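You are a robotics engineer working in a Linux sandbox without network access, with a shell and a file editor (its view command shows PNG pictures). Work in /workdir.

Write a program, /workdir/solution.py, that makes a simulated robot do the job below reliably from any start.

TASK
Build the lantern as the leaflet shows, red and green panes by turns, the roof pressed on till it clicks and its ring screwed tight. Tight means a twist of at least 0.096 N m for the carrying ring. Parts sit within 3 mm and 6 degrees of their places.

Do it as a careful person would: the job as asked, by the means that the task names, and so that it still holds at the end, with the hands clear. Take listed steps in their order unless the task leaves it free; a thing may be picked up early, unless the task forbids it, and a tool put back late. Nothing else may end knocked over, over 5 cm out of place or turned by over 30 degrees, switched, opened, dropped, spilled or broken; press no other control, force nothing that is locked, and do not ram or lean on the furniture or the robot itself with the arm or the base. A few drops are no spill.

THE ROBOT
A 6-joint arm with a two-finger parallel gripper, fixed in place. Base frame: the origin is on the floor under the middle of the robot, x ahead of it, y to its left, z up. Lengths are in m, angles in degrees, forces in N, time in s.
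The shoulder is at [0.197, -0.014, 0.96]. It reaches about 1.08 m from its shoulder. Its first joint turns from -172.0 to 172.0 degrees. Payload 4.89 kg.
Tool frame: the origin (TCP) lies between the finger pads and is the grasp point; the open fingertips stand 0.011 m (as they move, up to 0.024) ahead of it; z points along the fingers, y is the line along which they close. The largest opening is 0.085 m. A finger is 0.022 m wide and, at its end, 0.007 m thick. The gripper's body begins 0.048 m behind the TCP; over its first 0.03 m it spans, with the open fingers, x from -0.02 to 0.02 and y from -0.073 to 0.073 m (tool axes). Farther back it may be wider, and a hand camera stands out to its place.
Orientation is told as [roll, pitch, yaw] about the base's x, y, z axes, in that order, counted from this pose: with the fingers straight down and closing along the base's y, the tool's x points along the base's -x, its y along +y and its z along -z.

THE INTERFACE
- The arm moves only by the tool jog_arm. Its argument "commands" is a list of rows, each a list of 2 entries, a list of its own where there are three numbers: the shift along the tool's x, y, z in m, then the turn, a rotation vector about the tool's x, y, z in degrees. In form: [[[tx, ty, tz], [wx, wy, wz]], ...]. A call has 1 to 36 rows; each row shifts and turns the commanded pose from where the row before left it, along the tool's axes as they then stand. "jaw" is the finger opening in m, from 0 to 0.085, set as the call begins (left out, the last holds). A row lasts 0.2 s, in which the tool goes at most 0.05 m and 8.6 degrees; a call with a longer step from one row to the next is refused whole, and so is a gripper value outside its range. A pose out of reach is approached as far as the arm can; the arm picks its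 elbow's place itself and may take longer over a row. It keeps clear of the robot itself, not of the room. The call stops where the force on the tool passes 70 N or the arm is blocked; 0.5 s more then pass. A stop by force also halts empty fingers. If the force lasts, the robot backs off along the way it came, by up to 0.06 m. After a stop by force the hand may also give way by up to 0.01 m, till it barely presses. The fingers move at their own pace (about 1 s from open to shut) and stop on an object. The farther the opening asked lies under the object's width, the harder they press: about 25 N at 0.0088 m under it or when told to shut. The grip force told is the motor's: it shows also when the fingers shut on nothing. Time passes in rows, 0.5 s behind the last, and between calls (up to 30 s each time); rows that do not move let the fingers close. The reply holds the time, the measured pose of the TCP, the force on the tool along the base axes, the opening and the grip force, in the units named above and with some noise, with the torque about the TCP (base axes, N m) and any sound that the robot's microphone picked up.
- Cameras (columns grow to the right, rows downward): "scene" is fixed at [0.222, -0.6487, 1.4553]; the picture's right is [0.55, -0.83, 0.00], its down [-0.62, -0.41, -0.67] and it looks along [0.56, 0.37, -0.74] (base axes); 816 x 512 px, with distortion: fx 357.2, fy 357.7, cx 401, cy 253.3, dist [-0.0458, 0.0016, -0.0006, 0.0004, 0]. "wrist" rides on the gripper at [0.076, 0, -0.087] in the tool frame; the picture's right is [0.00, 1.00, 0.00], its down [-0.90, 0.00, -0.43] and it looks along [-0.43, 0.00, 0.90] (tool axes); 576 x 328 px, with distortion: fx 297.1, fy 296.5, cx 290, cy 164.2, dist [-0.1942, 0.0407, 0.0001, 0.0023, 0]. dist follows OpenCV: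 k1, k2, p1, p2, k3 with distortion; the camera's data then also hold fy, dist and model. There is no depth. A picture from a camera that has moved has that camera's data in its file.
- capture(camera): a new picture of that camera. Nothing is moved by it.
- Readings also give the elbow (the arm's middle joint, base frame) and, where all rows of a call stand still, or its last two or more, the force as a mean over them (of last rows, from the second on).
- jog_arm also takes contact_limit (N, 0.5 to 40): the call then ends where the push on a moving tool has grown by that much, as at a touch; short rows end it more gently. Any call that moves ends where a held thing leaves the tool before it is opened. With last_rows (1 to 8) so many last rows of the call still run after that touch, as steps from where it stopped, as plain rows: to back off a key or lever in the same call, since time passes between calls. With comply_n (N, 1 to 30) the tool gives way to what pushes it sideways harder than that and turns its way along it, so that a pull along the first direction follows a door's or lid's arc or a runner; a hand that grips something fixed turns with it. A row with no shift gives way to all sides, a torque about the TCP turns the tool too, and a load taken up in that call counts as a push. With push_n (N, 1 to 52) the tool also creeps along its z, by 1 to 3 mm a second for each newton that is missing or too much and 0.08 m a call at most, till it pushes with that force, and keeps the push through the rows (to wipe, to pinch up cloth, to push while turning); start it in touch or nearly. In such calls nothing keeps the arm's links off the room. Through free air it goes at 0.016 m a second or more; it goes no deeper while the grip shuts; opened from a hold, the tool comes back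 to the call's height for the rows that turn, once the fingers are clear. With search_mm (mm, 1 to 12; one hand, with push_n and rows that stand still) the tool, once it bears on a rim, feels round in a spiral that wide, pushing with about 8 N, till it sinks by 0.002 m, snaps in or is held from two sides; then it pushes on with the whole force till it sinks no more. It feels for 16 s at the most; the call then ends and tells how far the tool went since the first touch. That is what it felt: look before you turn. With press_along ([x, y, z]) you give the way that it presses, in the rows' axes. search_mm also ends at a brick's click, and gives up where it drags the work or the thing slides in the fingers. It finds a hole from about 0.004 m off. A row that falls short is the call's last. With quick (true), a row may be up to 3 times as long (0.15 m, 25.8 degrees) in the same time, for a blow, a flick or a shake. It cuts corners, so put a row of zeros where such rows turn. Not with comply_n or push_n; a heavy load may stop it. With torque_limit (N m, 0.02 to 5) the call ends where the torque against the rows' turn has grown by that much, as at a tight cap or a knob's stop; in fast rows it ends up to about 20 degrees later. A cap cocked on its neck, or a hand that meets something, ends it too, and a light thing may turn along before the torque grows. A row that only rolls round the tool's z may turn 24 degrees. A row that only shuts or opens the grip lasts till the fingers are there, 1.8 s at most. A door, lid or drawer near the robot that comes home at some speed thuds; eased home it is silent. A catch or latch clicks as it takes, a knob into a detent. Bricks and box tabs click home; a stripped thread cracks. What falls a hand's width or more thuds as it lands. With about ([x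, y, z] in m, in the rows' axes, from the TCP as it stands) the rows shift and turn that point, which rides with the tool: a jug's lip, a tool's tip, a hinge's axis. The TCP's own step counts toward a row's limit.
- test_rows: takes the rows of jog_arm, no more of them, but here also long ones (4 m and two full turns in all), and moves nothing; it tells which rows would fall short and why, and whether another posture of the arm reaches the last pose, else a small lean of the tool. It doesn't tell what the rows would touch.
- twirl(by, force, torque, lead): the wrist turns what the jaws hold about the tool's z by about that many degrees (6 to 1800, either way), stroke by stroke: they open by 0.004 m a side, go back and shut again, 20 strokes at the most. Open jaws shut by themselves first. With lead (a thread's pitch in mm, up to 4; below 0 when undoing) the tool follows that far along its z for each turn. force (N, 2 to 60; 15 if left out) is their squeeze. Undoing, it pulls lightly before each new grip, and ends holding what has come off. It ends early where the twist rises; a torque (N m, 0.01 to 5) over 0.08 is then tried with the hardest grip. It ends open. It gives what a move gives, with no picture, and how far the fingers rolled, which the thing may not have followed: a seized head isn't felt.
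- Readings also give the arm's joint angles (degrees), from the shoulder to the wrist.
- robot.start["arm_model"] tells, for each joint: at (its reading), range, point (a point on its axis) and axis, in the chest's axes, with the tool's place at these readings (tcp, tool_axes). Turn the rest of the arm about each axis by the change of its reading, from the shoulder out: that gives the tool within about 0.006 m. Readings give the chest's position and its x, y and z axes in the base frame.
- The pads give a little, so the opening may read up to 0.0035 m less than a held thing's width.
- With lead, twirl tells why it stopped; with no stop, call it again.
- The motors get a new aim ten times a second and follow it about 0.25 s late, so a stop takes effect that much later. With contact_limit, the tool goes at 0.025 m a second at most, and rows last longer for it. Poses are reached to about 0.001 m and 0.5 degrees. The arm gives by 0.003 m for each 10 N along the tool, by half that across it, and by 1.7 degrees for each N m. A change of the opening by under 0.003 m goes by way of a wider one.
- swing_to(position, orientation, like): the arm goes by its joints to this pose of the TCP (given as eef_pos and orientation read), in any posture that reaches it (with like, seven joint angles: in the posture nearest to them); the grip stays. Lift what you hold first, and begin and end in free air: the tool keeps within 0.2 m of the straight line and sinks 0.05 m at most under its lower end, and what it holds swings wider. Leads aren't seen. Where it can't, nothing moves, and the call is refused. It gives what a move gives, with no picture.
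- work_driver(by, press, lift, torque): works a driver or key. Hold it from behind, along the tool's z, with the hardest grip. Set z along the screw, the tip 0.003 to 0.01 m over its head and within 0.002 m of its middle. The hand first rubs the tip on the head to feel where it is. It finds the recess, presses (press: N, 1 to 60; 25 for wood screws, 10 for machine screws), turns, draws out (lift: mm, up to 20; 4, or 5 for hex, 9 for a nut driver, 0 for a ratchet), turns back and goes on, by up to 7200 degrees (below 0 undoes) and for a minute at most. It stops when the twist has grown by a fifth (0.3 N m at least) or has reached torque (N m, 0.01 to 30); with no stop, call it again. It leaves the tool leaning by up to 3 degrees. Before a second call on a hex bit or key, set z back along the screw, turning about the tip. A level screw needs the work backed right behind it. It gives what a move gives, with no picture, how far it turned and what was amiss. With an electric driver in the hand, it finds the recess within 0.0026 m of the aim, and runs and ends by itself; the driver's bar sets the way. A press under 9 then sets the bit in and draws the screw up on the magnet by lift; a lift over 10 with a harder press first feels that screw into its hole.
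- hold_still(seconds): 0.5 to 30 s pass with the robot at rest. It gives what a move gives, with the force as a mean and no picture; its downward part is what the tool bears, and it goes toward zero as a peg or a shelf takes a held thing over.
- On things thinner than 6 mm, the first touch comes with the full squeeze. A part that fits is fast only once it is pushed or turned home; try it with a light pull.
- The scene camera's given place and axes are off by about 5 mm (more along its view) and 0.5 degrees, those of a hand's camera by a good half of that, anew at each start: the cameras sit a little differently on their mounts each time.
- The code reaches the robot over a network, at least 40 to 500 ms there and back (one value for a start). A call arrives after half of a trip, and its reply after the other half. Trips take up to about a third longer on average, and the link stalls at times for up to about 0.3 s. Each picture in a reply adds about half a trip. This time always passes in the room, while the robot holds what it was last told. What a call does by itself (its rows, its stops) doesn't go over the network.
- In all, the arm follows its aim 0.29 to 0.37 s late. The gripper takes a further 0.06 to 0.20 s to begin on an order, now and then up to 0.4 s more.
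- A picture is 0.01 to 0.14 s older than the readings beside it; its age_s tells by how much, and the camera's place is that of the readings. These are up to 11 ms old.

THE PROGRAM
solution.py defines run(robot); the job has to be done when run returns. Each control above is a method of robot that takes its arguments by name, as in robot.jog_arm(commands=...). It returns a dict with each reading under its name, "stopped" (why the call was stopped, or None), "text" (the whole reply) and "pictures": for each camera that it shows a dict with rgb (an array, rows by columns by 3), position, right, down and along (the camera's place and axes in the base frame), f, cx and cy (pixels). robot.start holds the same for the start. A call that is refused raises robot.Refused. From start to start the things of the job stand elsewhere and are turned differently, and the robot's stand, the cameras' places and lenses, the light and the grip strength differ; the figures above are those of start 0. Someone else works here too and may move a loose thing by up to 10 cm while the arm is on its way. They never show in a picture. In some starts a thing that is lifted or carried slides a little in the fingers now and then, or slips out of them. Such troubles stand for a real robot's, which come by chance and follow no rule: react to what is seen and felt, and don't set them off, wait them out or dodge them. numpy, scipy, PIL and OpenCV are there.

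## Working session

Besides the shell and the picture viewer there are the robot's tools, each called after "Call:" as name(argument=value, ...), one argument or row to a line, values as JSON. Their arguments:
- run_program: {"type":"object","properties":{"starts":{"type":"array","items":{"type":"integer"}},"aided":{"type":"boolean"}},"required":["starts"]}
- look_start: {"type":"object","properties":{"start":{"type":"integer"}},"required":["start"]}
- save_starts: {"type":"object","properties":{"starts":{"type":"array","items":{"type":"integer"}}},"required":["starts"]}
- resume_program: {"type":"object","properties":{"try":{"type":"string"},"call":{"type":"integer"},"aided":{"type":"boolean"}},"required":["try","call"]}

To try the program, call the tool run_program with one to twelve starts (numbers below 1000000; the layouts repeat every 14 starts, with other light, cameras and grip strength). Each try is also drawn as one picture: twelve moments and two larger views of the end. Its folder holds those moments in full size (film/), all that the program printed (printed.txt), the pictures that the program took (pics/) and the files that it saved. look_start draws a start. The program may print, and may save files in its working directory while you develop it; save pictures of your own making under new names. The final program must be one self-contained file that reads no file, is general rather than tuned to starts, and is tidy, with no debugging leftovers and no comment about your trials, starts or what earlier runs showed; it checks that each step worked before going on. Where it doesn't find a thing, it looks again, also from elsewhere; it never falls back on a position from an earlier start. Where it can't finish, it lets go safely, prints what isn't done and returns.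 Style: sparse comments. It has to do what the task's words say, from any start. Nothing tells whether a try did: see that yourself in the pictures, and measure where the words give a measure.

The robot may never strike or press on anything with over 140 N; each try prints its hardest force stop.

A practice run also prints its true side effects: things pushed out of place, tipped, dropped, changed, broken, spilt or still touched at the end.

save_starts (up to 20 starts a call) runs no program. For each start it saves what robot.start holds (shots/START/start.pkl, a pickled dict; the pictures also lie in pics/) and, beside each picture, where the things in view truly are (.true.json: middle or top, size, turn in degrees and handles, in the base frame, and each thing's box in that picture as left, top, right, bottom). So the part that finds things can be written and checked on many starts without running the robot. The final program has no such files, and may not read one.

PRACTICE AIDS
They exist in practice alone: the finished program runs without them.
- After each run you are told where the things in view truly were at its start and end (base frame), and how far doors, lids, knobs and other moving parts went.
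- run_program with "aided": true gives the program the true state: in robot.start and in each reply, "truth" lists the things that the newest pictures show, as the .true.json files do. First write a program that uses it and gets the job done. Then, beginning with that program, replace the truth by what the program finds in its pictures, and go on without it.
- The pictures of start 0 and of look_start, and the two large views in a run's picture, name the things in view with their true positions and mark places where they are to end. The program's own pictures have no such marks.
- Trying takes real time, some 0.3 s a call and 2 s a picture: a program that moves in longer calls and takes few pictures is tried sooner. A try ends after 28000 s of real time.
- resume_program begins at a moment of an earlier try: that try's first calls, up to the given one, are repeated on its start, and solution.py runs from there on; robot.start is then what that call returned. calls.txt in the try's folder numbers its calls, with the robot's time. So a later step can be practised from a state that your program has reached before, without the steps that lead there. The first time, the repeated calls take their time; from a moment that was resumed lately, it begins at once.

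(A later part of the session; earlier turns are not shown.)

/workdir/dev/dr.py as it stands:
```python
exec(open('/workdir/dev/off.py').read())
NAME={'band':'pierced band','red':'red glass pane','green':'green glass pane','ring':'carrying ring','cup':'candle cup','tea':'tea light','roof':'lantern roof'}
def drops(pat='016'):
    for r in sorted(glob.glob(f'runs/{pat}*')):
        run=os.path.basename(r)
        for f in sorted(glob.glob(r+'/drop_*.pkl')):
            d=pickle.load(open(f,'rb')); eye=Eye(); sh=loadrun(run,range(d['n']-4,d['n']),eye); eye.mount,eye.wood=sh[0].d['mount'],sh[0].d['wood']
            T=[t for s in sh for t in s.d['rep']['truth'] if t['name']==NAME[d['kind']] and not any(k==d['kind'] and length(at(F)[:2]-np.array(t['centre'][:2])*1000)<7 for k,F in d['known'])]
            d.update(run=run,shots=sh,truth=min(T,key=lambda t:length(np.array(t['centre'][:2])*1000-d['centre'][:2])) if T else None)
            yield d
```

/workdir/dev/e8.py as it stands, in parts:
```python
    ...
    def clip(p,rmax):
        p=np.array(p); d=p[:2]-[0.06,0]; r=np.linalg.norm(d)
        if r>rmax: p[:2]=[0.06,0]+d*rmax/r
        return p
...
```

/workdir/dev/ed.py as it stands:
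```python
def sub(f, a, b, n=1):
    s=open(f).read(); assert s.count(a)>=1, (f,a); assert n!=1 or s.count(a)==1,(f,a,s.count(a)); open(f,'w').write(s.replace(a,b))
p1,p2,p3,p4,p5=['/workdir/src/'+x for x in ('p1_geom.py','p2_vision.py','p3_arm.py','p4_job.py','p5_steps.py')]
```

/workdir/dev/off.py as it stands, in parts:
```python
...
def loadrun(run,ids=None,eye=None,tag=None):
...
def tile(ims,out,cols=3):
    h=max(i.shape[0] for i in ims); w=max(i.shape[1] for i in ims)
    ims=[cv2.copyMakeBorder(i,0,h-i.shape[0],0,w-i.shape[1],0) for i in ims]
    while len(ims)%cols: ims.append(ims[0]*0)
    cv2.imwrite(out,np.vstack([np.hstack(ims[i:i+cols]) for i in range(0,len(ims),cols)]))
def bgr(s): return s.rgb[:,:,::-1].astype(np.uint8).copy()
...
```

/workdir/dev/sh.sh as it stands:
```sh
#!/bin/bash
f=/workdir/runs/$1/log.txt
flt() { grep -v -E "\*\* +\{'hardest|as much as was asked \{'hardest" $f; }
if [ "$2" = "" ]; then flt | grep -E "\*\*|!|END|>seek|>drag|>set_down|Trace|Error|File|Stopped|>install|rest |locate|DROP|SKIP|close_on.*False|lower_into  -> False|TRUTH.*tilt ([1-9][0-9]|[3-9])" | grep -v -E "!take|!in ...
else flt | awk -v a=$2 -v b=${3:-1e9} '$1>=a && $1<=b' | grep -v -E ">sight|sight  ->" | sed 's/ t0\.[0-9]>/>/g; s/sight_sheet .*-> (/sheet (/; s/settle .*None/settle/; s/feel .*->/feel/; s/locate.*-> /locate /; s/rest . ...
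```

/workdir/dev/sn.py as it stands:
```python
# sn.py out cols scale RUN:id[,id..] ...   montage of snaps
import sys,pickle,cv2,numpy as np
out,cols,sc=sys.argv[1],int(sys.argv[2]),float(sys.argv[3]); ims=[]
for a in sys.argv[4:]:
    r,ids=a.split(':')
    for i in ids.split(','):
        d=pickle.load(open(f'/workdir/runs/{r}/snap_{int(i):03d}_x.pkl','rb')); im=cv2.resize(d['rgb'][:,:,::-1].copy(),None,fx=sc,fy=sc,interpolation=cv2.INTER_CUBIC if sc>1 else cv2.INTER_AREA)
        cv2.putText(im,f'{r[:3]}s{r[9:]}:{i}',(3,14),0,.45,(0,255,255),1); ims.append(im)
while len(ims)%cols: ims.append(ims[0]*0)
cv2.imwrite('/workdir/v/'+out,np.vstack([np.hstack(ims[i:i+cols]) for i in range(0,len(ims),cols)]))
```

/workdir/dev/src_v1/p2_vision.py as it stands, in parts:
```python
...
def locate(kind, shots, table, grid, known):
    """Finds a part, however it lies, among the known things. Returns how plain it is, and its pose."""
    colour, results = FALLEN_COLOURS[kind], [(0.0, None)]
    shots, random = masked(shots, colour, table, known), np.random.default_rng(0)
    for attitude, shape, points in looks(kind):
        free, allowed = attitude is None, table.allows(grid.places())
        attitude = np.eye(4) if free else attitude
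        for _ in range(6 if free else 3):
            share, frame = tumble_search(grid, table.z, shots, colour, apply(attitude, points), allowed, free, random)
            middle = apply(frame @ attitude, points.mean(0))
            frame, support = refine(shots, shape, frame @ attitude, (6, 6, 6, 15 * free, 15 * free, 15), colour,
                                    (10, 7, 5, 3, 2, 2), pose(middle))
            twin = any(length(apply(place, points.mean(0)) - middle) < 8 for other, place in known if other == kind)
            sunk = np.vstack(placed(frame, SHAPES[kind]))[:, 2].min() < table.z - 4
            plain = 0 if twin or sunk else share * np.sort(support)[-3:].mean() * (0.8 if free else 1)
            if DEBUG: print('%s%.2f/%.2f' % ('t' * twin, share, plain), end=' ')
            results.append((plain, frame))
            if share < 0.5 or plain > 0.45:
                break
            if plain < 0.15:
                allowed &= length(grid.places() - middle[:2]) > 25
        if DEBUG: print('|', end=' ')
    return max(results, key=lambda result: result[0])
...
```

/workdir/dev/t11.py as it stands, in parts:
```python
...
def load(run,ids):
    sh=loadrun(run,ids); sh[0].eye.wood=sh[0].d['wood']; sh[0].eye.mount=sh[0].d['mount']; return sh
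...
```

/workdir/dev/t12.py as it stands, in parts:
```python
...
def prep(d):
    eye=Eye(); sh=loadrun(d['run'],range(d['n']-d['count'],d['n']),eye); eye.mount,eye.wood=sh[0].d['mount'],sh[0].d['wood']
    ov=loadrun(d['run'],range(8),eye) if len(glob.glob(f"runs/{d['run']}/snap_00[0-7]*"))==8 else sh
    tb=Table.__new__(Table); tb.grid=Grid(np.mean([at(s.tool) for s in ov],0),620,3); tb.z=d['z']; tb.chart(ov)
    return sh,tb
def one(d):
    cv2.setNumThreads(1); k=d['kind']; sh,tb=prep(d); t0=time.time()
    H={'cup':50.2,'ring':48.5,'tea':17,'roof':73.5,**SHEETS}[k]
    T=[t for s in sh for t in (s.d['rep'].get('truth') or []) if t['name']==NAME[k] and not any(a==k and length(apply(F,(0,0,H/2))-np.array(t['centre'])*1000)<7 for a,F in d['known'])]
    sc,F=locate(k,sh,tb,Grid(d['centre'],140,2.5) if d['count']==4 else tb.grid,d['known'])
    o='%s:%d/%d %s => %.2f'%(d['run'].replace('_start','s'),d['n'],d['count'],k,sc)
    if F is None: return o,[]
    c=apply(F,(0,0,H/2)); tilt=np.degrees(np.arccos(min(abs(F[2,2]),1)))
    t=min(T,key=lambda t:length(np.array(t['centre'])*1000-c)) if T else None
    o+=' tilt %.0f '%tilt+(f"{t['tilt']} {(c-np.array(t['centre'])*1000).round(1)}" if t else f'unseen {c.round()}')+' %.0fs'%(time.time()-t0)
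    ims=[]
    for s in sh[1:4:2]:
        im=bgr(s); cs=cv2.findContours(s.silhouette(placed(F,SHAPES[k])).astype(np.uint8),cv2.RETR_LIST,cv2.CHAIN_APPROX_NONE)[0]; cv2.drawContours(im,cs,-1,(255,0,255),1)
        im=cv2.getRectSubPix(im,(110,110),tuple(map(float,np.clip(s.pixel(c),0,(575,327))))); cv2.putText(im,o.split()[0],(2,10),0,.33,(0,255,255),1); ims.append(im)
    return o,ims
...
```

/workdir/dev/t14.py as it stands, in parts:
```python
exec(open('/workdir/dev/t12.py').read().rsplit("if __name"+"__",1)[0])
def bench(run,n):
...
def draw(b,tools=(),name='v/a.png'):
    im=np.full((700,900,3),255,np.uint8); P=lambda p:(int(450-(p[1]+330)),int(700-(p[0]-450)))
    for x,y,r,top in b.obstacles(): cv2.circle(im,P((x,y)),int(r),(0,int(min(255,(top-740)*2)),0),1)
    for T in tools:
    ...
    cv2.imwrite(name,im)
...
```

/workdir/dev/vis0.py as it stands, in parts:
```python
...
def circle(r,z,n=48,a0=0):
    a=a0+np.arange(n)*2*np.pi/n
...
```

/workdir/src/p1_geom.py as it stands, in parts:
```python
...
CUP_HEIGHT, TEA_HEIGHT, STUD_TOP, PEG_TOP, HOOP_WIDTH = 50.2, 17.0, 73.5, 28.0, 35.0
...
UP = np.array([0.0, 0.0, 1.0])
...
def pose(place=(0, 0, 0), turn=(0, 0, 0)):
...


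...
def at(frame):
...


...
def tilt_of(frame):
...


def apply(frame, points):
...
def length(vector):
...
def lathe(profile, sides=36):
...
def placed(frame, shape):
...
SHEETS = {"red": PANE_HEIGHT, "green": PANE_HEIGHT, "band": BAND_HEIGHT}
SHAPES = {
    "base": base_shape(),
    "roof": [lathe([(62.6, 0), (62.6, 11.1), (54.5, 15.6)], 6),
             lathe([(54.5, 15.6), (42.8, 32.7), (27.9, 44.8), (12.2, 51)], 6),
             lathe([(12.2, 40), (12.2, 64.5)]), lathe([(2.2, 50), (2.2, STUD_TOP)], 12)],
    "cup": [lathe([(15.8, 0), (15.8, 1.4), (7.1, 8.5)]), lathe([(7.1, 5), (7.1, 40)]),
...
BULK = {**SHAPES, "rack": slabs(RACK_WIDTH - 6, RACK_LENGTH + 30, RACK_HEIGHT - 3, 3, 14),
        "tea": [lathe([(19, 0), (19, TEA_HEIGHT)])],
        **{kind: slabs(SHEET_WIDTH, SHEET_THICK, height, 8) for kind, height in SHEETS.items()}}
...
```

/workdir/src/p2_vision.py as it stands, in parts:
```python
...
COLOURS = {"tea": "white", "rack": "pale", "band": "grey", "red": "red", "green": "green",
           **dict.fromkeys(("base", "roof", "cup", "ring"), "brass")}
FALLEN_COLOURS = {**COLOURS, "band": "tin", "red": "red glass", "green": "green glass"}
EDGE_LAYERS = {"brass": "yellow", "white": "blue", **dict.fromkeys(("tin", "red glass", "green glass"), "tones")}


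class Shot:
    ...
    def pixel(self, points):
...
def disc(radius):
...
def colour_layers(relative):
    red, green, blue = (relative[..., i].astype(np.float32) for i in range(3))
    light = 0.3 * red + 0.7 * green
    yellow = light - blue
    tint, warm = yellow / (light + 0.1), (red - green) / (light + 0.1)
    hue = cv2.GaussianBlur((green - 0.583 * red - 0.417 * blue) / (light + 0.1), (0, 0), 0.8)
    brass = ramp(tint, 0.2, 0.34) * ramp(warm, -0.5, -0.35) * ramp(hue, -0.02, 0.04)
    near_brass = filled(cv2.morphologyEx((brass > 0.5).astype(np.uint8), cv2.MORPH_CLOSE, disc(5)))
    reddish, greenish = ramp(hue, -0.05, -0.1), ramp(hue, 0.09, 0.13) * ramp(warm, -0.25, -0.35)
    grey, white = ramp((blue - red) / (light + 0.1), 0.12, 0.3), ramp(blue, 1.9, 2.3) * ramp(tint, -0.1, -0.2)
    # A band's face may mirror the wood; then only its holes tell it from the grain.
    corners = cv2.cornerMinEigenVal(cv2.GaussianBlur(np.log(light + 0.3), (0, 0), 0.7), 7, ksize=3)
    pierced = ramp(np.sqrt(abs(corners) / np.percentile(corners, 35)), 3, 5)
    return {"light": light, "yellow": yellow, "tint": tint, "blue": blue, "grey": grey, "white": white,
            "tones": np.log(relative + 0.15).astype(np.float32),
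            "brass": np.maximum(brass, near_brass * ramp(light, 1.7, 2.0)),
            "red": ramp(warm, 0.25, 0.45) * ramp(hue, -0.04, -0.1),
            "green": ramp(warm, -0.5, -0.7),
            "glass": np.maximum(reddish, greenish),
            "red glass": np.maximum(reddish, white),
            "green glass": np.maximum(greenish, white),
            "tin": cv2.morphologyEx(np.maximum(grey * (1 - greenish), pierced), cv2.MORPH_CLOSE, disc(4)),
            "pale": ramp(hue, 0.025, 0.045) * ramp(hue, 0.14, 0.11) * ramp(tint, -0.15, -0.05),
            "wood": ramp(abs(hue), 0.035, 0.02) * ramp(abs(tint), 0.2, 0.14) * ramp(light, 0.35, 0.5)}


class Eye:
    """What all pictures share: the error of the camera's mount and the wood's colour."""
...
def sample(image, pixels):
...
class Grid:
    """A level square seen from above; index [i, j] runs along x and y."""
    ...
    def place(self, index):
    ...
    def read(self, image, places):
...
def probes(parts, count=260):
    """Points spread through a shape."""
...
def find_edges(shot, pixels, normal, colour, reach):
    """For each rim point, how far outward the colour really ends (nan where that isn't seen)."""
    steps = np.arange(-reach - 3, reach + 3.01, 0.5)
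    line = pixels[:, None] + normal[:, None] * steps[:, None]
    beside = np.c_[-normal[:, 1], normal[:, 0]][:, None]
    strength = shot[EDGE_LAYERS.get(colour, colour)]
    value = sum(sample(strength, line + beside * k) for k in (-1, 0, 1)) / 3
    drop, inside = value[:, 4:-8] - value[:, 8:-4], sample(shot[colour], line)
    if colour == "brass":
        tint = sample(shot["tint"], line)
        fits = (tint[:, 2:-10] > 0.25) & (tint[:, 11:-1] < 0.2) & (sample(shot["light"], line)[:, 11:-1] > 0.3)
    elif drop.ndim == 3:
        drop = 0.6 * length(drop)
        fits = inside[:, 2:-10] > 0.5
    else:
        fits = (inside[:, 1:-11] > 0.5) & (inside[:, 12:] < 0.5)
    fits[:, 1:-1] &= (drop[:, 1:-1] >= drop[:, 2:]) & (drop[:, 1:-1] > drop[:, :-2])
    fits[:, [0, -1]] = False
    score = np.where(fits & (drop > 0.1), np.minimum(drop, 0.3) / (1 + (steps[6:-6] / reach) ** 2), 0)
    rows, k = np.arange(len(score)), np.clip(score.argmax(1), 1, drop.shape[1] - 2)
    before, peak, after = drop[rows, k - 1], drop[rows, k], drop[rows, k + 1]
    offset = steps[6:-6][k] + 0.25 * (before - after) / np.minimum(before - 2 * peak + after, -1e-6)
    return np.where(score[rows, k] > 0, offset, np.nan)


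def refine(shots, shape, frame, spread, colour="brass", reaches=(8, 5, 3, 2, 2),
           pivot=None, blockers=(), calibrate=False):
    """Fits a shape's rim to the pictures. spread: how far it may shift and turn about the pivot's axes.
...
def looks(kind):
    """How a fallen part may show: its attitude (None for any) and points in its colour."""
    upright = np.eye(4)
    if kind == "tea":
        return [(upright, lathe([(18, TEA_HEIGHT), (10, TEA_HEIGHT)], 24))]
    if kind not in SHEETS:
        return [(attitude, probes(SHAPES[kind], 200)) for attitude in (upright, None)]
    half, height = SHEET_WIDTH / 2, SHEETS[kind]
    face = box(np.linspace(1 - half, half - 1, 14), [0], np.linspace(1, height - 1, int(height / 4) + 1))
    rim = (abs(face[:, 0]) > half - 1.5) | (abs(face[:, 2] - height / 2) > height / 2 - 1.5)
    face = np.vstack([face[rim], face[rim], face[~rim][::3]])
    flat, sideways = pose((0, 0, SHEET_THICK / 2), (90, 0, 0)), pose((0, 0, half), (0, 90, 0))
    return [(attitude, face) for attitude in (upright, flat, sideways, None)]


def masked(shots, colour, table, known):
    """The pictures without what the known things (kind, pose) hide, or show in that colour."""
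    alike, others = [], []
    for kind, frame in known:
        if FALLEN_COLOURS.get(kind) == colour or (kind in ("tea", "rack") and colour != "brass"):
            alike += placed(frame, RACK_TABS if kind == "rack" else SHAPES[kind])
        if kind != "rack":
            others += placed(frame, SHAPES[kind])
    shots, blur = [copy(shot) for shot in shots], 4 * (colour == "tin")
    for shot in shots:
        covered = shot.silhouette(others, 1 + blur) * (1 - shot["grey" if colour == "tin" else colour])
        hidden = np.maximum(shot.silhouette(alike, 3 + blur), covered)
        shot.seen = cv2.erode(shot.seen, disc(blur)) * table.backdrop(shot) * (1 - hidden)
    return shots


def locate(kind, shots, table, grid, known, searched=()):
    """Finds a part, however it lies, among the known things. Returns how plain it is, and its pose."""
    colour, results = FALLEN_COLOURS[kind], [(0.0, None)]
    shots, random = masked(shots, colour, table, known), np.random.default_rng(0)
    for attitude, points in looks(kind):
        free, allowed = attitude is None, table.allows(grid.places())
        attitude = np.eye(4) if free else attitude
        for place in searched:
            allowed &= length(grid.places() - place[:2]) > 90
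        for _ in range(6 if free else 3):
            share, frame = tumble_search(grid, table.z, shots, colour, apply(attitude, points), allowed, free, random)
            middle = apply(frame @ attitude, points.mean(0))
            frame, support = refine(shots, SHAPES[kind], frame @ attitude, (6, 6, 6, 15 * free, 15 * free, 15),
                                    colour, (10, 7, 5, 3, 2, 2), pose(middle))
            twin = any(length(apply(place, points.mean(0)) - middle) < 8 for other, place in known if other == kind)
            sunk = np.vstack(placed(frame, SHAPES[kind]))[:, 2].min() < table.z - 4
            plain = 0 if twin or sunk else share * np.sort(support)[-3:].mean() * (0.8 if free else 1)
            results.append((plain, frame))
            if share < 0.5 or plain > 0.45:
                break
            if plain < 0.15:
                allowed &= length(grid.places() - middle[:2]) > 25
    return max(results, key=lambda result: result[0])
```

```bash
cd /workdir; cat dev/slips.py; for p in 013 014 015 016 017 024 025; do python3 dev/slips.py $p 2>/dev/null | cut -c1-170 | head -24; done
```

```text
import glob,re,sys
for pat in sys.argv[1:]:
  for f in sorted(glob.glob(f'/workdir/runs/{pat}*/log.txt')):
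    L=open(f).read().splitlines(); ev=[]; kind=None; tg=0; last={}
    for i,l in enumerate(L):
        try: t=float(l.split()[0])
        except: continue
        m=re.search(r'>pick (\w+)',l)
        if m: kind=m[1]; sl=0
        if ' grip ' in l: tg=t
        if 'slipped out' in l and 'slipped out' not in L[i-1]:
            m=re.search(r'row (\d+).*<\S+ \S+ (\S+)',L[i-1]) if 'left the tool' in L[i-1] else None
            ev.append(f'DROP {kind}@{t:.0f} +{t-tg:.1f}s'+(f' z{m[2]}' if m else '')+(' thud' if 'thud' in L[i-1] else ''))
        m=re.search(r'sight_sheet.* d\[ *(\S+) +(\S+) +([-\d.]+)',l)
        if m and float(m[3])<-1.8: ev.append(f'slide {kind} {m[3]}')
        m=re.search(r'TRUTH (lantern base|candle cup|tea light|lantern roof|carrying ring) \[ *(\S+) +(\S+) +([\d.]+)',l)
        if m:
            p=[float(x) for x in m.groups()[1:]]; o=last.get(m[1]); last[m[1]]=p
            if o and abs(o[2]-p[2])<2 and p[2]<800 and max(abs(o[0]-p[0]),abs(o[1]-p[1]))>4: ev.append(f'moved {m[1].split()[1]}@{t:.0f} {p[0]-o[0]:.0f},{p[1]-o[1]:.0f}')
    print(f.split('/')[3],'; '.join(ev))
013_start0 slide red -3.25; slide red -7.25; DROP green@231 +1.5s; slide green -5.; DROP band@481 +3.5s z909.6
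014_start1 moved cup@78 -289,-103; moved light@143 -344,-51; slide green -7.25; slide band -3.; DROP band@481 +2.7s z816.1; DROP band@494 +1.7s; DROP ring@668 +7.6s z980.
014_start2 moved light@55 -116,-84; moved cup@79 -199,229; moved base@99 -179,-35; moved base@139 -9,16; slide red -5.25
014_start3 moved light@67 -211,30; moved cup@98 -462,-133; moved base@112 -44,23
014_start5 moved cup@65 -21,61; moved light@94 -292,-68; moved base@109 -61,6
015_start10 moved base@30 -28,-81; DROP green@277 +1.5s; DROP band@499 +3.4s z911.7; DROP roof@588 +1.5s
015_start11 moved cup@94 -47,-60; moved light@218 -370,-169
015_start12 
015_start13 moved light@104 -163,-229
015_start16 moved light@54 -104,-72; moved cup@81 -198,241; moved base@104 -176,-24; DROP band@478 +4.1s z912.2; DROP band@587 +4.0s z910.4
015_start3 moved base@61 -22,62; moved light@61 -210,31
015_start4 moved base@47 -27,-7; slide green -5.5; DROP green@285 +1.9s
015_start5 moved cup@65 -20,61; moved light@92 -292,-66; moved base@110 -61,6
015_start6 moved cup@71 -300,128; moved light@127 -285,23; slide red -5.; slide red -6.25; DROP band@422 +2.6s z842.8
015_start7 moved light@113 -252,-124; slide red -2.
015_start8 
015_start9 moved cup@72 -106,61
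016_start18 moved light@356 89,-32; moved roof@541 68,85
016_start22 moved cup@209 -9,1; moved roof@512 23,31
016_start27 moved light@312 -7,76; moved roof@490 90,138
016_start28 moved light@355 36,-127; moved roof@534 7,54
017_start1 moved cup@79 -289,-116; moved light@143 -345,-64; slide None -6.75; slide None -7.5
017_start12 
017_start2 moved light@55 -106,-71; moved base@74 -168,-23; moved base@115 -20,4; moved cup@169 -185,241; DROP None@183 +3.8s z930.4; moved cup@190 5,15; DROP None@337 +2
017_start3 moved base@50 4,-17; moved base@78 17,-6; moved cup@118 -353,-28; moved base@134 -73,32; moved light@217 -220,17
017_start5 moved cup@70 -35,62; moved base@88 -61,4; moved light@200 -184,-41; slide None -2.75
017_start9 moved cup@74 -107,62
024_start29 moved cup@80 -291,-101; moved light@136 -346,-51
024_start30 moved light@59 -117,-83; moved base@82 -179,-33; moved base@112 53,-4; moved base@159 -62,15; moved cup@212 -197,228
024_start31 moved base@52 6,-58; moved cup@121 -366,-50; moved base@134 -74,9; moved light@233 -211,-28
024_start33 moved cup@62 -32,60; moved base@77 -63,6; moved light@159 -182,-42
024_start34 moved cup@75 -252,-159; moved light@125 -357,-62
024_start35 moved light@124 -251,-124; slide None -2.
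024_start37 DROP None@71 +4.0s z929.1; DROP None@150 +4.0s z928.2
024_start39 moved light@156 -368,-180; slide None -4.; DROP None@579 +6.4s z913.1 thud
024_start40 
024_start41 moved light@120 -163,-228
025_start42 
025_start43 moved cup@81 -290,-102; moved light@149 -347,-51
025_start44 moved light@57 -116,-85; moved base@79 -173,-33; moved base@118 -14,2; moved cup@171 -184,229
025_start45 moved base@34 -16,-76; moved base@78 -58,33; moved cup@150 -366,-60; moved light@463 -223,-6; moved light@489 12,-62; slide None -7.25; slide None -3.5
025_start46 moved base@47 -29,-7; moved light@109 36,-64
025_start47 moved cup@59 -32,59; moved base@76 -62,7; moved light@164 -183,-43; moved light@192 16,-59
025_start48 moved cup@90 -251,-158; moved light@153 -358,-61; moved roof@778 18,31
025_start49 
025_start50 
025_start51 moved cup@84 -107,61; moved cup@111 -3,7
025_start52 moved base@51 -16,-18; moved base@399 51,-116; moved cup@399 49,-110; moved base@661 -54,59; moved cup@661 -61,69
025_start53 moved light@263 -369,-169
```

```bash
cd /workdir; dev/sh.sh 025_start43 400 470 | grep -v -E "snap" | cut -c1-130; grep -n snap runs/025_start43/log.txt | awk '$2>=400 && $2<=475 {printf "%s:%s ", $2, $NF}'
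```

```text
 400.3 #225 grip -> 2.70 
 400.3 #225 close_on (<898.3 -49.0 813.6 y-45.1>,16,2.90,True) -> True 
 403.4 #227 DROP red low <898.9 -49.5 818.4 y-225.3>
 405.0 #228 >recover red@<898.3 -49.0 747.7 y-225.1>,[ 854.81 -322.81 757.72]
 406.6 #229 let_go -> None F[-0.11 0.13 -0.02]
 406.6 #229 >grip red@<898.3 -49.0 747.7 y-225.1>
 408.3 #230 TRUTH red glass pane [876. -73. 786.] yaw -45.0 tilt 26
 408.3 #230 TRUTH green glass pane [868. -80. 779.] yaw -45.0 tilt 7
 408.3 #231 sheet (<901.6 -52.2 747.7 y-225.1>,0.00) d[-4.6 0. 0. ]
 408.3 #231 !sight Lost it isn't where it stood
 408.3 #231 !grip Lost it isn't where it stood
 408.3 #231 >recover red@<898.3 -49.0 747.7 y-225.1>,[ 854.81 -322.81 757.72]
 408.3 #231 >find red@<898.3 -49.0 747.7 y-225.1>
 428.9 #239 locate (0.49,<886.1 -62.6 758.3 y-224.6 t25.4>) 
 428.9 #239 rest red@<886.1 -62.6 756.5 y-224.6 t25.4> mid[876.68 -71.95 784.47]
 428.9 #239 >grip red@<886.1 -62.6 756.5 y-224.6 t25.4>
 443.6 #242 settle miss[0.29 0.42 0.45]
 446.0 #243 feel False <867.7 -80.7 822.6 y45.2 t5.1> F[0. 0.7 0.1]
 447.2 #244 settle miss[-0.29 -0.18 0.13]
 449.2 #245 grip -> 52.60 
 449.2 #245 close_on (<866.6 -81.9 822.4 y45.3 t5.0>,71.00,53.00,False) -> True 
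 450.9 #246 >set_down 
 450.9 #246 resting_place red@<886.1 -62.6 756.5 y-224.6 t25.4>,[] -> <717.9 -147.0 739.7 y77.4> 
 456.3 #247 settle miss[-0.23 -0.43 0.36]
 461.1 #249 feel True <721.2 -147.1 810.3 y-12.4 t20.6> F[ 0.3 -0.4 1.3]
 462.8 #250 let_go -> None F[-0.04 0.05 0.26]
 464.6 #251 >grip red@<717.9 -147.0 739.7 y77.4>
 470.0 #252 TRUTH red glass pane [ 751. -154. 741.] yaw -103.0 tilt 90
 470.0 #252 TRUTH green glass pane [ 728. -149. 744.] yaw -100.0 tilt 90
 470.0 #253 sheet (<718.4 -144.8 739.7 y77.4>,0.00) d[ 2.2 -0. 0. ]
 470.0 #253 !sight Lost it isn't where it stood
 470.0 #253 !grip Lost it isn't where it stood
 470.0 #253 >recover red@<717.9 -147.0 739.7 y77.4>,[ 854.81 -322.81 757.72]
 470.0 #253 >find red@<717.9 -147.0 739.7 y77.4>
408.3:38 413.8:39 418.7:40 424.0:41 428.9:42 470.0:43 
```

```bash
cd /workdir; python3 dev/sn.py a.png 3 0.85 025_start43:39,40,41 025_start47:28,29 025_start53:30 025_start46:26 025_start52:20,21; for s in 47 53 46 52; do grep -E "snap|DROP" runs/025_start$s/log.txt | grep -A4 DROP | tail -5| awk '{printf "%s ", $NF}'; echo; done
```

```text
t0.2> 21 22 23 24 
t0.1> 37 38 39 40 
t0.3> 24 25 26 27 
t0.3> 16 17 18 19 
```

View /workdir/v/a.png

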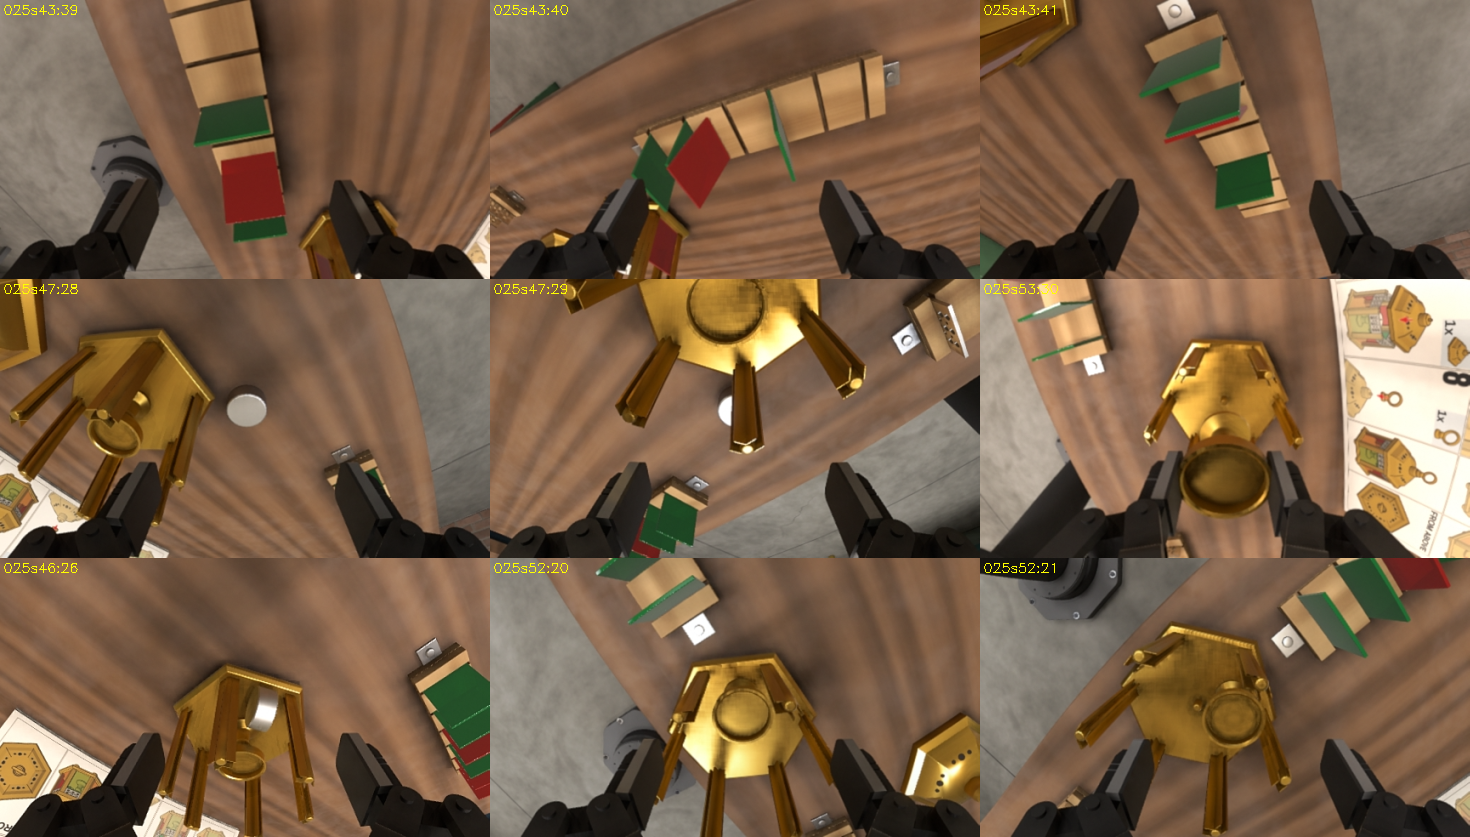

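```bash
cd /workdir; cat > /tmp/a.py <<'E'
exec(open('/workdir/dev/off.py').read())
ims=[]
for run,ids in (('025_start47',[21,22,23,24,26,27,28,29]),('025_start53',[37,38,39,40,41,42,43,44]),('025_start46',[19,20,21,22,24,25,26,27])):
    eye=Eye(); sh=loadrun(run,ids,eye); eye.mount,eye.wood=sh[0].d['mount'],sh[0].d['wood']; row=[];row2=[]; c=None
    for s in sh:
        T=[t for t in s.d['rep'].get('truth') or [] if t['name']=='tea light']
        if T: c=np.array(T[0]['centre'])*1000
    for s in sh:
        T=[t for t in s.d['rep'].get('truth') or [] if t['name']=='tea light']
        if T: c=np.array(T[0]['centre'])*1000
        p=tuple(map(float,np.clip(s.pixel(c),0,(575,327))))
        row.append(cv2.resize(cv2.getRectSubPix(bgr(s),(80,80),p),None,fx=2,fy=2,interpolation=cv2.INTER_CUBIC))
        m=(np.dstack([s['grey'],s['white'],s['tin']*.5])*255).astype(np.uint8)
        row2.append(cv2.resize(cv2.getRectSubPix(m,(80,80),p),None,fx=2,fy=2))
    ims+=row+row2
tile(ims,'v/a.png',8)
E
python3 /tmp/a.py
```

```text
(no output)
```

View /workdir/v/a.png

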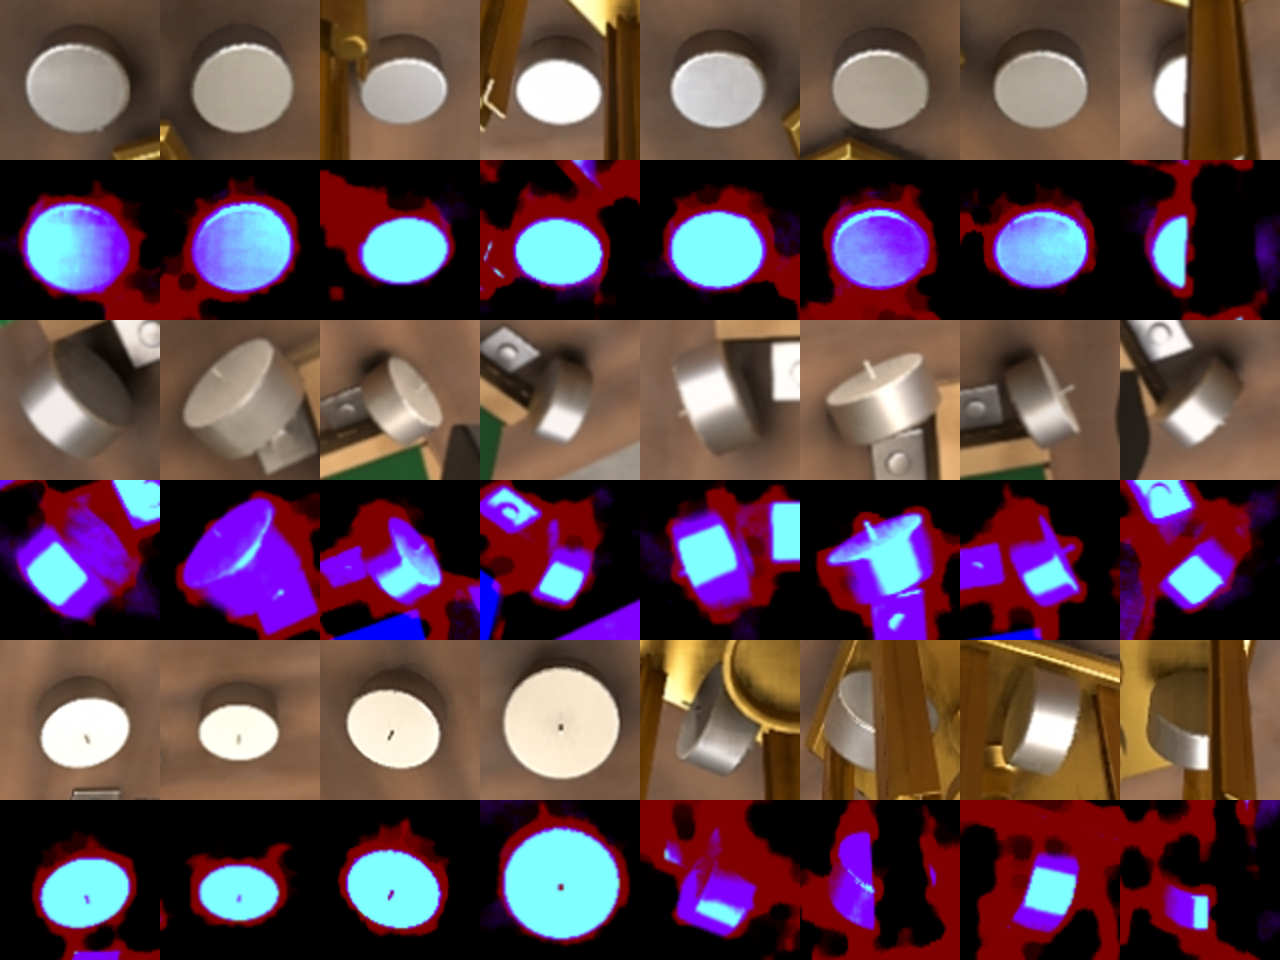

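```bash
cd /workdir; python3 - <<'E'
exec(open('dev/ed.py').read())
sub(p2,'''FALLEN_COLOURS = {**COLOURS, "band": "tin", "red": "red glass", "green": "green glass"}
EDGE_LAYERS = {"brass": "yellow", "white": "blue", **dict.fromkeys(("tin", "red glass", "green glass"), "tones")}
''','''FALLEN_COLOURS = {**COLOURS, "tea": "grey", "band": "tin", "red": "red glass", "green": "green glass"}
EDGE_LAYERS = {"brass": "yellow", "white": "blue"}
''')
sub(p2,"shot[EDGE_LAYERS.get(colour, colour)]","shot[EDGE_LAYERS.get(colour, colour if colour == 'pale' or colour in ('red','green') else 'tones')]")
E
grep -n "refine(\|find_edges(" src/*.py | cut -c1-170
```

```text
src/p2_vision.py:259:def find_edges(shot, pixels, normal, colour, reach):
src/p2_vision.py:284:def refine(shots, shape, frame, spread, colour="brass", reaches=(8, 5, 3, 2, 2),
src/p2_vision.py:303:            offset = find_edges(shot, pixels, normal, colour, reach) if len(points) else np.zeros(0)
src/p2_vision.py:456:            frame, support = refine(shots, SHAPES[kind], frame @ attitude, (6, 6, 6, 15 * free, 15 * free, 15),
src/p4_job.py:109:        frame, support = refine(shots, thing.shape, thing.frame, (spread, spread, 0, 0, 0, 15 * (thing.kind in PERIOD)),
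src/p4_job.py:127:                thing.frame, _ = refine(shots, thing.shape, thing.frame, (10, 10, 10, 0, 0, 20), calibrate=True)
src/p5_steps.py:75:            frame, support = refine(shots, base.shape, base.frame, (10, 10, 10 * calibrate, 0, 0, 20),
src/p5_steps.py:134:            found, support = max((refine([shot], thing.shape, raised(frame, -drop), (1, 1, 3, 0, 0, 0), colour,
```

```bash
cd /workdir; python3 - <<'E'
exec(open('dev/ed.py').read())
sub(p2,'''EDGE_LAYERS = {"brass": "yellow", "white": "blue"}
''','''EDGE_LAYERS = {"brass": "yellow", "white": "blue", "pale": "pale"}
''')
sub(p2,"shot[EDGE_LAYERS.get(colour, colour if colour == 'pale' or colour in ('red','green') else 'tones')]",'shot[EDGE_LAYERS.get(colour, "tones")]')
sub(p2,'''    """How a fallen part may show: its attitude (None for any) and points in its colour."""
    upright = np.eye(4)
    if kind == "tea":
        return [(upright, lathe([(18, TEA_HEIGHT), (10, TEA_HEIGHT)], 24))]
    if kind not in SHEETS:
        return [(attitude, probes(SHAPES[kind], 200)) for attitude in (upright, None)]
''','''    """How a fallen part may show: its attitude (None for any), points in its colour, its shape."""
    upright, shape = np.eye(4), SHAPES[kind]
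    if kind == "tea":
        wall = lathe([(19, z) for z in (1.5, 6, 11, 15.5)], 60)
        return [(upright, lathe([(18, TEA_HEIGHT), (10, TEA_HEIGHT)], 24), shape),
                (pose(UP * 19, (90, 0, 0)), wall[wall[:, 1] > 11], BULK[kind])]
    if kind not in SHEETS:
        return [(attitude, probes(shape, 200), shape) for attitude in (upright, None)]
''')
sub(p2,"    return [(attitude, face) for attitude in (upright, flat, sideways, None)]\n",'''    return [(attitude, face, shape) for attitude in (upright, flat, sideways, None)]


def wax_side(shots, frame):
    """A tea light's pose, the right way round: the top has the wick and, on its side, doesn't mirror the table."""
    def light(shot, place, radii):
        pixels = shot.pixel(apply(place, lathe([(r, TEA_HEIGHT) for r in radii], 24)))
        facing = place[:3, 2] @ (at(shot.camera) - at(place)) > 30
        clear = min(sample(shot.seen * (1 - shot["brass"]), pixels)) > 0.5
        return sample(shot["light"], pixels) if facing and clear else np.full(1, np.nan)

    def wick(shot):
        return 1 - light(shot, frame, np.arange(0.5, 5, 0.5)).min() / light(shot, frame, [8]).min()

    def shine(place):
        return np.nanmax([1] + [np.median(light(shot, place, [5, 10, 15])) for shot in shots])

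    flipped = frame @ pose(UP * TEA_HEIGHT, (180, 0, 0))
    if tilt_of(frame) > 45:
        return max((frame, flipped), key=shine)
    return frame if np.nanmax([0] + [wick(shot) for shot in shots]) > 0.1 else flipped
''')
sub(p2,"    for attitude, points in looks(kind):","    for attitude, points, shape in looks(kind):")
sub(p2,"refine(shots, SHAPES[kind], frame @ attitude,","refine(shots, shape, frame @ attitude,")
sub(p2,"np.vstack(placed(frame, SHAPES[kind]))[:, 2].min() < table.z - 4","np.vstack(placed(frame, shape))[:, 2].min() < table.z - 4")
sub(p2,"            results.append((plain, frame))\n",'            results.append((plain, wax_side(shots, frame) if kind == "tea" else frame))\n')
sub('dev/t12.py',"tilt=np.degrees(np.arccos(min(abs(F[2,2]),1)))","tilt=np.degrees(np.arccos(min(abs(F[2,2]),1))) if k in SHEETS else tilt_of(F)")
sub('dev/t12.py',"placed(F,SHAPES[k])","placed(F,BULK[k] if k=='tea' else SHAPES[k])")
E
python3 dev/t12.py tea | cut -c1-100
```

```text
025s45:72/4 tea => 0.89 tilt 0 0 [0.6 0.2 0.6] 2s
025s46:23/4 tea => 0.86 tilt 0 0 [-0.2 -0.9  0.1] 1s
025s46:28/4 tea => 0.22 tilt 90 90 [ 0.4 -0.3 -3.1] 2s
025s46:32/4 tea => 0.25 tilt 90 90 [ -3.6   1.  -19.8] 2s
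025s46:40/8 tea => 0.14 tilt 180 90 [ 74.7 271.7  -9.8] 9s
025s46:44/4 tea => 0.16 tilt 180 90 [ -0.3   9.6 -18.7] 2s
025s46:52/8 tea => 0.27 tilt 90 90 [ 68.8 270.6  -7.2] 9s
025s46:56/4 tea => 0.24 tilt 90 90 [ 1.7 -0.2 -1.5] 2s
025s46:64/8 tea => 0.32 tilt 90 90 [ 70.  271.5  -6. ] 10s
025s46:68/4 tea => 0.24 tilt 90 90 [ -3.1   2.5 -16.6] 2s
025s46:72/4 tea => 0.25 tilt 90 90 [ -2.4   5.9 -14.8] 2s
025s47:25/4 tea => 0.77 tilt 180 180 [-0.1  0.3 -0.6] 1s
025s47:30/4 tea => 0.75 tilt 180 180 [-0.2  0.3 -0.7] 1s
025s47:34/4 tea => 0.12 tilt 90 180 [ 68.2 142.   38.4] 2s
025s47:39/4 tea => 0.10 tilt 90 180 [ 91.7 173.7  12.5] 2s
025s47:43/4 tea => 0.74 tilt 180 180 [-0.2  0.3 -1.1] 1s
025s47:51/8 tea => 0.36 tilt 90 180 [109.8 176.6  21.4] 9s
025s47:55/4 tea => 0.74 tilt 180 180 [-0.4  0.3 -0.9] 2s
025s47:60/4 tea => 0.13 tilt 90 180 [ 73.1 165.9  31. ] 2s
025s47:64/4 tea => 0.81 tilt 180 180 [-0.2  0.4 -1.5] 1s
025s47:72/8 tea => 0.23 tilt 90 180 [ 70.6 151.2  23.8] 9s
025s47:76/4 tea => 0.29 tilt 90 180 [ 70.4 134.3  47.1] 2s
025s47:84/8 tea => 0.84 tilt 180 180 [-1.2  0.8 -0.5] 6s
025s47:88/4 tea => 0.10 tilt 90 180 [ 94.8 170.1  17.1] 2s
025s47:93/4 tea => 0.72 tilt 180 180 [-0.3  0.4 -0.4] 1s
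025s47:97/4 tea => 0.78 tilt 180 180 [ 0.   0.4 -0.9] 1s
025s47:105/8 tea => 0.37 tilt 90 180 [109.8 176.5  20.9] 9s
025s47:109/4 tea => 0.10 tilt 180 180 [ 98.9 171.8   8.2] 2s
025s47:117/8 tea => 0.84 tilt 180 180 [-1.4  0.8 -0.4] 6s
025s47:121/4 tea => 0.73 tilt 180 180 [-0.4  0.3 -0.2] 1s
025s47:126/4 tea => 0.78 tilt 180 180 [-0.3  0.2 -0.5] 1s
025s47:130/4 tea => 0.74 tilt 180 180 [-0.   0.4 -1.5] 2s
025s47:138/8 tea => 0.17 tilt 90 180 [ 78.2 148.8  17.6] 8s
025s47:142/4 tea => 0.69 tilt 180 180 [-0.3  0.2 -0.9] 1s
025s47:150/8 tea => 0.84 tilt 180 180 [-1.2  0.7 -0.8] 6s
025s47:154/4 tea => 0.18 tilt 90 180 [ 68.7 149.5  39.6] 2s
025s47:159/4 tea => 0.21 tilt 180 180 [106.7 190.   21.7] 2s
025s47:163/4 tea => 0.79 tilt 180 180 [-0.1  0.4 -1.4] 1s
025s47:171/8 tea => 0.34 tilt 90 180 [109.6 176.4  22.2] 9s
025s47:175/4 tea => 0.77 tilt 180 180 [-0.1  0.4 -0.6] 1s
025s47:180/4 tea => 0.23 tilt 90 180 [ 74.6 145.   38.4] 2s
025s47:184/4 tea => 0.76 tilt 180 180 [-0.1  0.3 -1.2] 1s
025s47:192/8 tea => 0.34 tilt 90 180 [109.5 176.5  21.4] 9s
025s47:196/4 tea => 0.30 tilt 90 180 [ 70.1 133.9  47. ] 2s
025s47:204/8 tea => 0.84 tilt 180 180 [-1.3  0.9 -0.3] 6s
025s47:208/4 tea => 0.16 tilt 90 180 [ 97.8 162.3  24.3] 2s
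025s53:41/4 tea => 0.14 tilt 90 90 [54.4  5.7  3.4] 2s
025s53:45/4 tea => 0.17 tilt 90 90 [67.4  8.7  9.5] 2s
025s53:53/8 tea => 0.22 tilt 90 90 [138.3  91.1  21.4] 9s
025s53:57/4 tea => 0.27 tilt 90 90 [67.2 14.9  4.7] 2s
025s53:65/8 tea => 0.27 tilt 90 90 [140.5  92.2  16.6] 9s
025s53:69/4 tea => 0.16 tilt 90 90 [54.6  5.3  8.6] 2s
025s53:77/8 tea => 0.23 tilt 180 90 [ 185.1 -718.7  -17.3] 9s
025s53:81/4 tea => 0.21 tilt 90 90 [65.9  8.8 10.5] 2s
025s53:85/4 tea => 0.29 tilt 90 90 [52.3 11.4 18.5] 2s
016s18:48/4 tea => 0.88 tilt 0 0 [-0.1 -0.   1.2] 1s
016s22:48/4 tea => 0.87 tilt 0 0 [-0.9  0.   0.7] 1s
016s27:48/4 tea => 0.90 tilt 0 0 [-0.1  1.1  0.8] 1s
016s28:48/4 tea => 0.86 tilt 0 0 [-0.7 -0.3  0.8] 1s
```

```bash
cd /workdir; cat > dev/t18.py <<'E'
# t18.py RUN:n ... shows the masked views of a search, with the result (cyan) and the truth (yellow dot)
exec(open('/workdir/dev/t12.py').read().rsplit("if __name"+"__",1)[0])
ims=[]
for a in sys.argv[1:]:
    run,n=a.split(':'); d=pickle.load(open(f'runs/{run}/loc_{int(n):03d}.pkl','rb')); d['run']=run; sh,tb=prep(d); k=d['kind']; col=FALLEN_COLOURS[k]
    ms=masked(sh,col,tb,d['known']); sc,F=locate(k,sh,tb,Grid(d['centre'],140,2.5),d['known']); print(a,sc,F is not None and at(F),d['centre'])
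    H={'cup':50.2,'ring':48.5,'tea':17,'roof':73.5,**SHEETS}[k]
    T=[np.array(t['centre'])*1000 for s in sh for t in (s.d['rep'].get('truth') or []) if t['name']==NAME[k] and not any(a==k and length(apply(G,(0,0,H/2))-np.array(t['centre'])*1000)<7 for a,G in d['known'])]
    c=min(T,key=lambda c:length(c[:2]-d['centre'])) if T else np.r_[d['centre'],750]
    for s in ms:
        im=(bgr(s)*(0.4+.6*s.seen[...,None])).astype(np.uint8); m=(s[col]*s.seen>.5).astype(np.uint8)
        cv2.drawContours(im,cv2.findContours(m,cv2.RETR_LIST,cv2.CHAIN_APPROX_NONE)[0],-1,(255,0,255),1)
        if F is not None: im=draw(s,[(BULK[k] if k=='tea' else k,F)],1,im)
        cv2.circle(im,tuple(np.round(s.pixel(c)).astype(int)),2,(0,255,255),-1)
        ims.append(cv2.getRectSubPix(im,(300,200),tuple(map(float,np.clip(s.pixel(c),(150,100),(425,227))))))
tile(ims,'v/a.png',4)
E
python3 dev/t18.py 025_start47:34 025_start47:76 025_start53:41 025_start53:45
```

```text
025_start47:34 0.12188552340416059 [879.15 -82.06 786.43] [ 806.18 -216.78]
025_start47:76 0.29466613168604894 [876.63 -92.07 795.12] [ 805.73 -216.71]
025_start53:41 0.1375359553768183 [772.42 -43.22 762.39] [ 691.54 -123.8 ]
025_start53:45 0.16525635563304844 [797.78 -37.48 768.49] [ 691.54 -123.8 ]
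```

View /workdir/v/a.png

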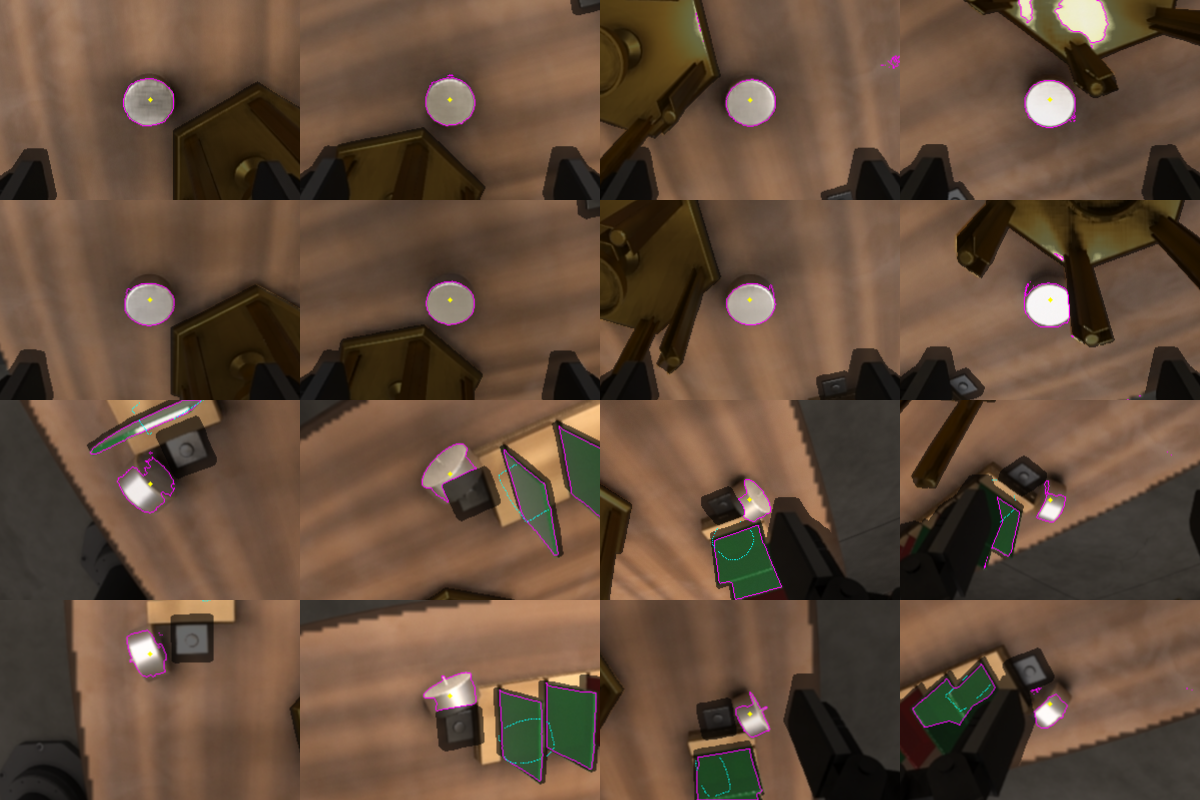

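```bash
cd /workdir; python3 - <<'E'
exec(open('dev/ed.py').read())
sub(p2,'"tea": "grey", "band": "tin"','"tea": "metal", "band": "tin"')
sub(p2,'''            "tin": cv2.morphologyEx(np.maximum(grey * (1 - greenish), pierced), cv2.MORPH_CLOSE, disc(4)),''','''            "metal": grey * (1 - greenish),
            "tin": cv2.morphologyEx(np.maximum(grey * (1 - greenish), pierced), cv2.MORPH_CLOSE, disc(4)),''')
sub(p2,'shot["grey" if colour == "tin" else colour]','shot["metal" if colour == "tin" else colour]')
E
python3 dev/t12.py tea 025_start46 025_start53 025_start47:3 025_start47:5 025_start47:7| cut -c1-100
```

```text
025s46:23/4 tea => 0.86 tilt 0 0 [-0.2 -0.9  0.1] 1s
025s46:28/4 tea => 0.22 tilt 90 90 [ 0.4 -0.3 -2.9] 2s
025s46:32/4 tea => 0.22 tilt 90 90 [ -3.5   1.4 -19.5] 2s
025s46:40/8 tea => 0.06 tilt 90 90 [ 5.5  8.7 -7.5] 9s
025s46:44/4 tea => 0.20 tilt 180 90 [ -0.    9.2 -19.6] 2s
025s46:52/8 tea => 0.09 tilt 90 90 [ 1.5 11.6 -0. ] 10s
025s46:56/4 tea => 0.25 tilt 90 90 [ 1.7 -0.2 -1.5] 2s
025s46:64/8 tea => 0.00
025s46:68/4 tea => 0.24 tilt 90 90 [ -3.1   2.2 -17. ] 2s
025s46:72/4 tea => 0.25 tilt 90 90 [ -2.4   5.8 -14.9] 2s
025s47:30/4 tea => 0.75 tilt 180 180 [-0.2  0.3 -0.7] 2s
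025s47:34/4 tea => 0.82 tilt 180 180 [-0.1  0.3 -1.3] 2s
025s47:39/4 tea => 0.74 tilt 180 180 [ 0.1  0.5 -0.4] 1s
025s47:51/8 tea => 0.83 tilt 180 180 [-1.1  0.8 -0.6] 7s
025s47:55/4 tea => 0.74 tilt 180 180 [-0.4  0.3 -0.9] 1s
025s47:72/8 tea => 0.84 tilt 180 180 [-1.3  0.8 -0.4] 7s
025s47:76/4 tea => 0.77 tilt 180 180 [-0.2  0.4 -1. ] 1s
025s53:41/4 tea => 0.40 tilt 90 90 [0.4 0.2 0.5] 2s
025s53:45/4 tea => 0.36 tilt 90 90 [-1.7 -4.3  0.5] 2s
025s53:53/8 tea => 0.54 tilt 90 90 [-1.   0.9  0.8] 6s
025s53:57/4 tea => 0.38 tilt 90 90 [0.2 0.4 0.6] 2s
025s53:65/8 tea => 0.50 tilt 90 90 [-1.2  0.2  1.9] 6s
025s53:69/4 tea => 0.47 tilt 90 90 [0.5 0.7 0.2] 1s
025s53:77/8 tea => 0.27 tilt 90 90 [-1.9  0.1  2.6] 9s
025s53:81/4 tea => 0.42 tilt 90 90 [0.2 0.2 0.3] 2s
025s53:85/4 tea => 0.44 tilt 90 90 [0.3 0.3 0.9] 2s
```

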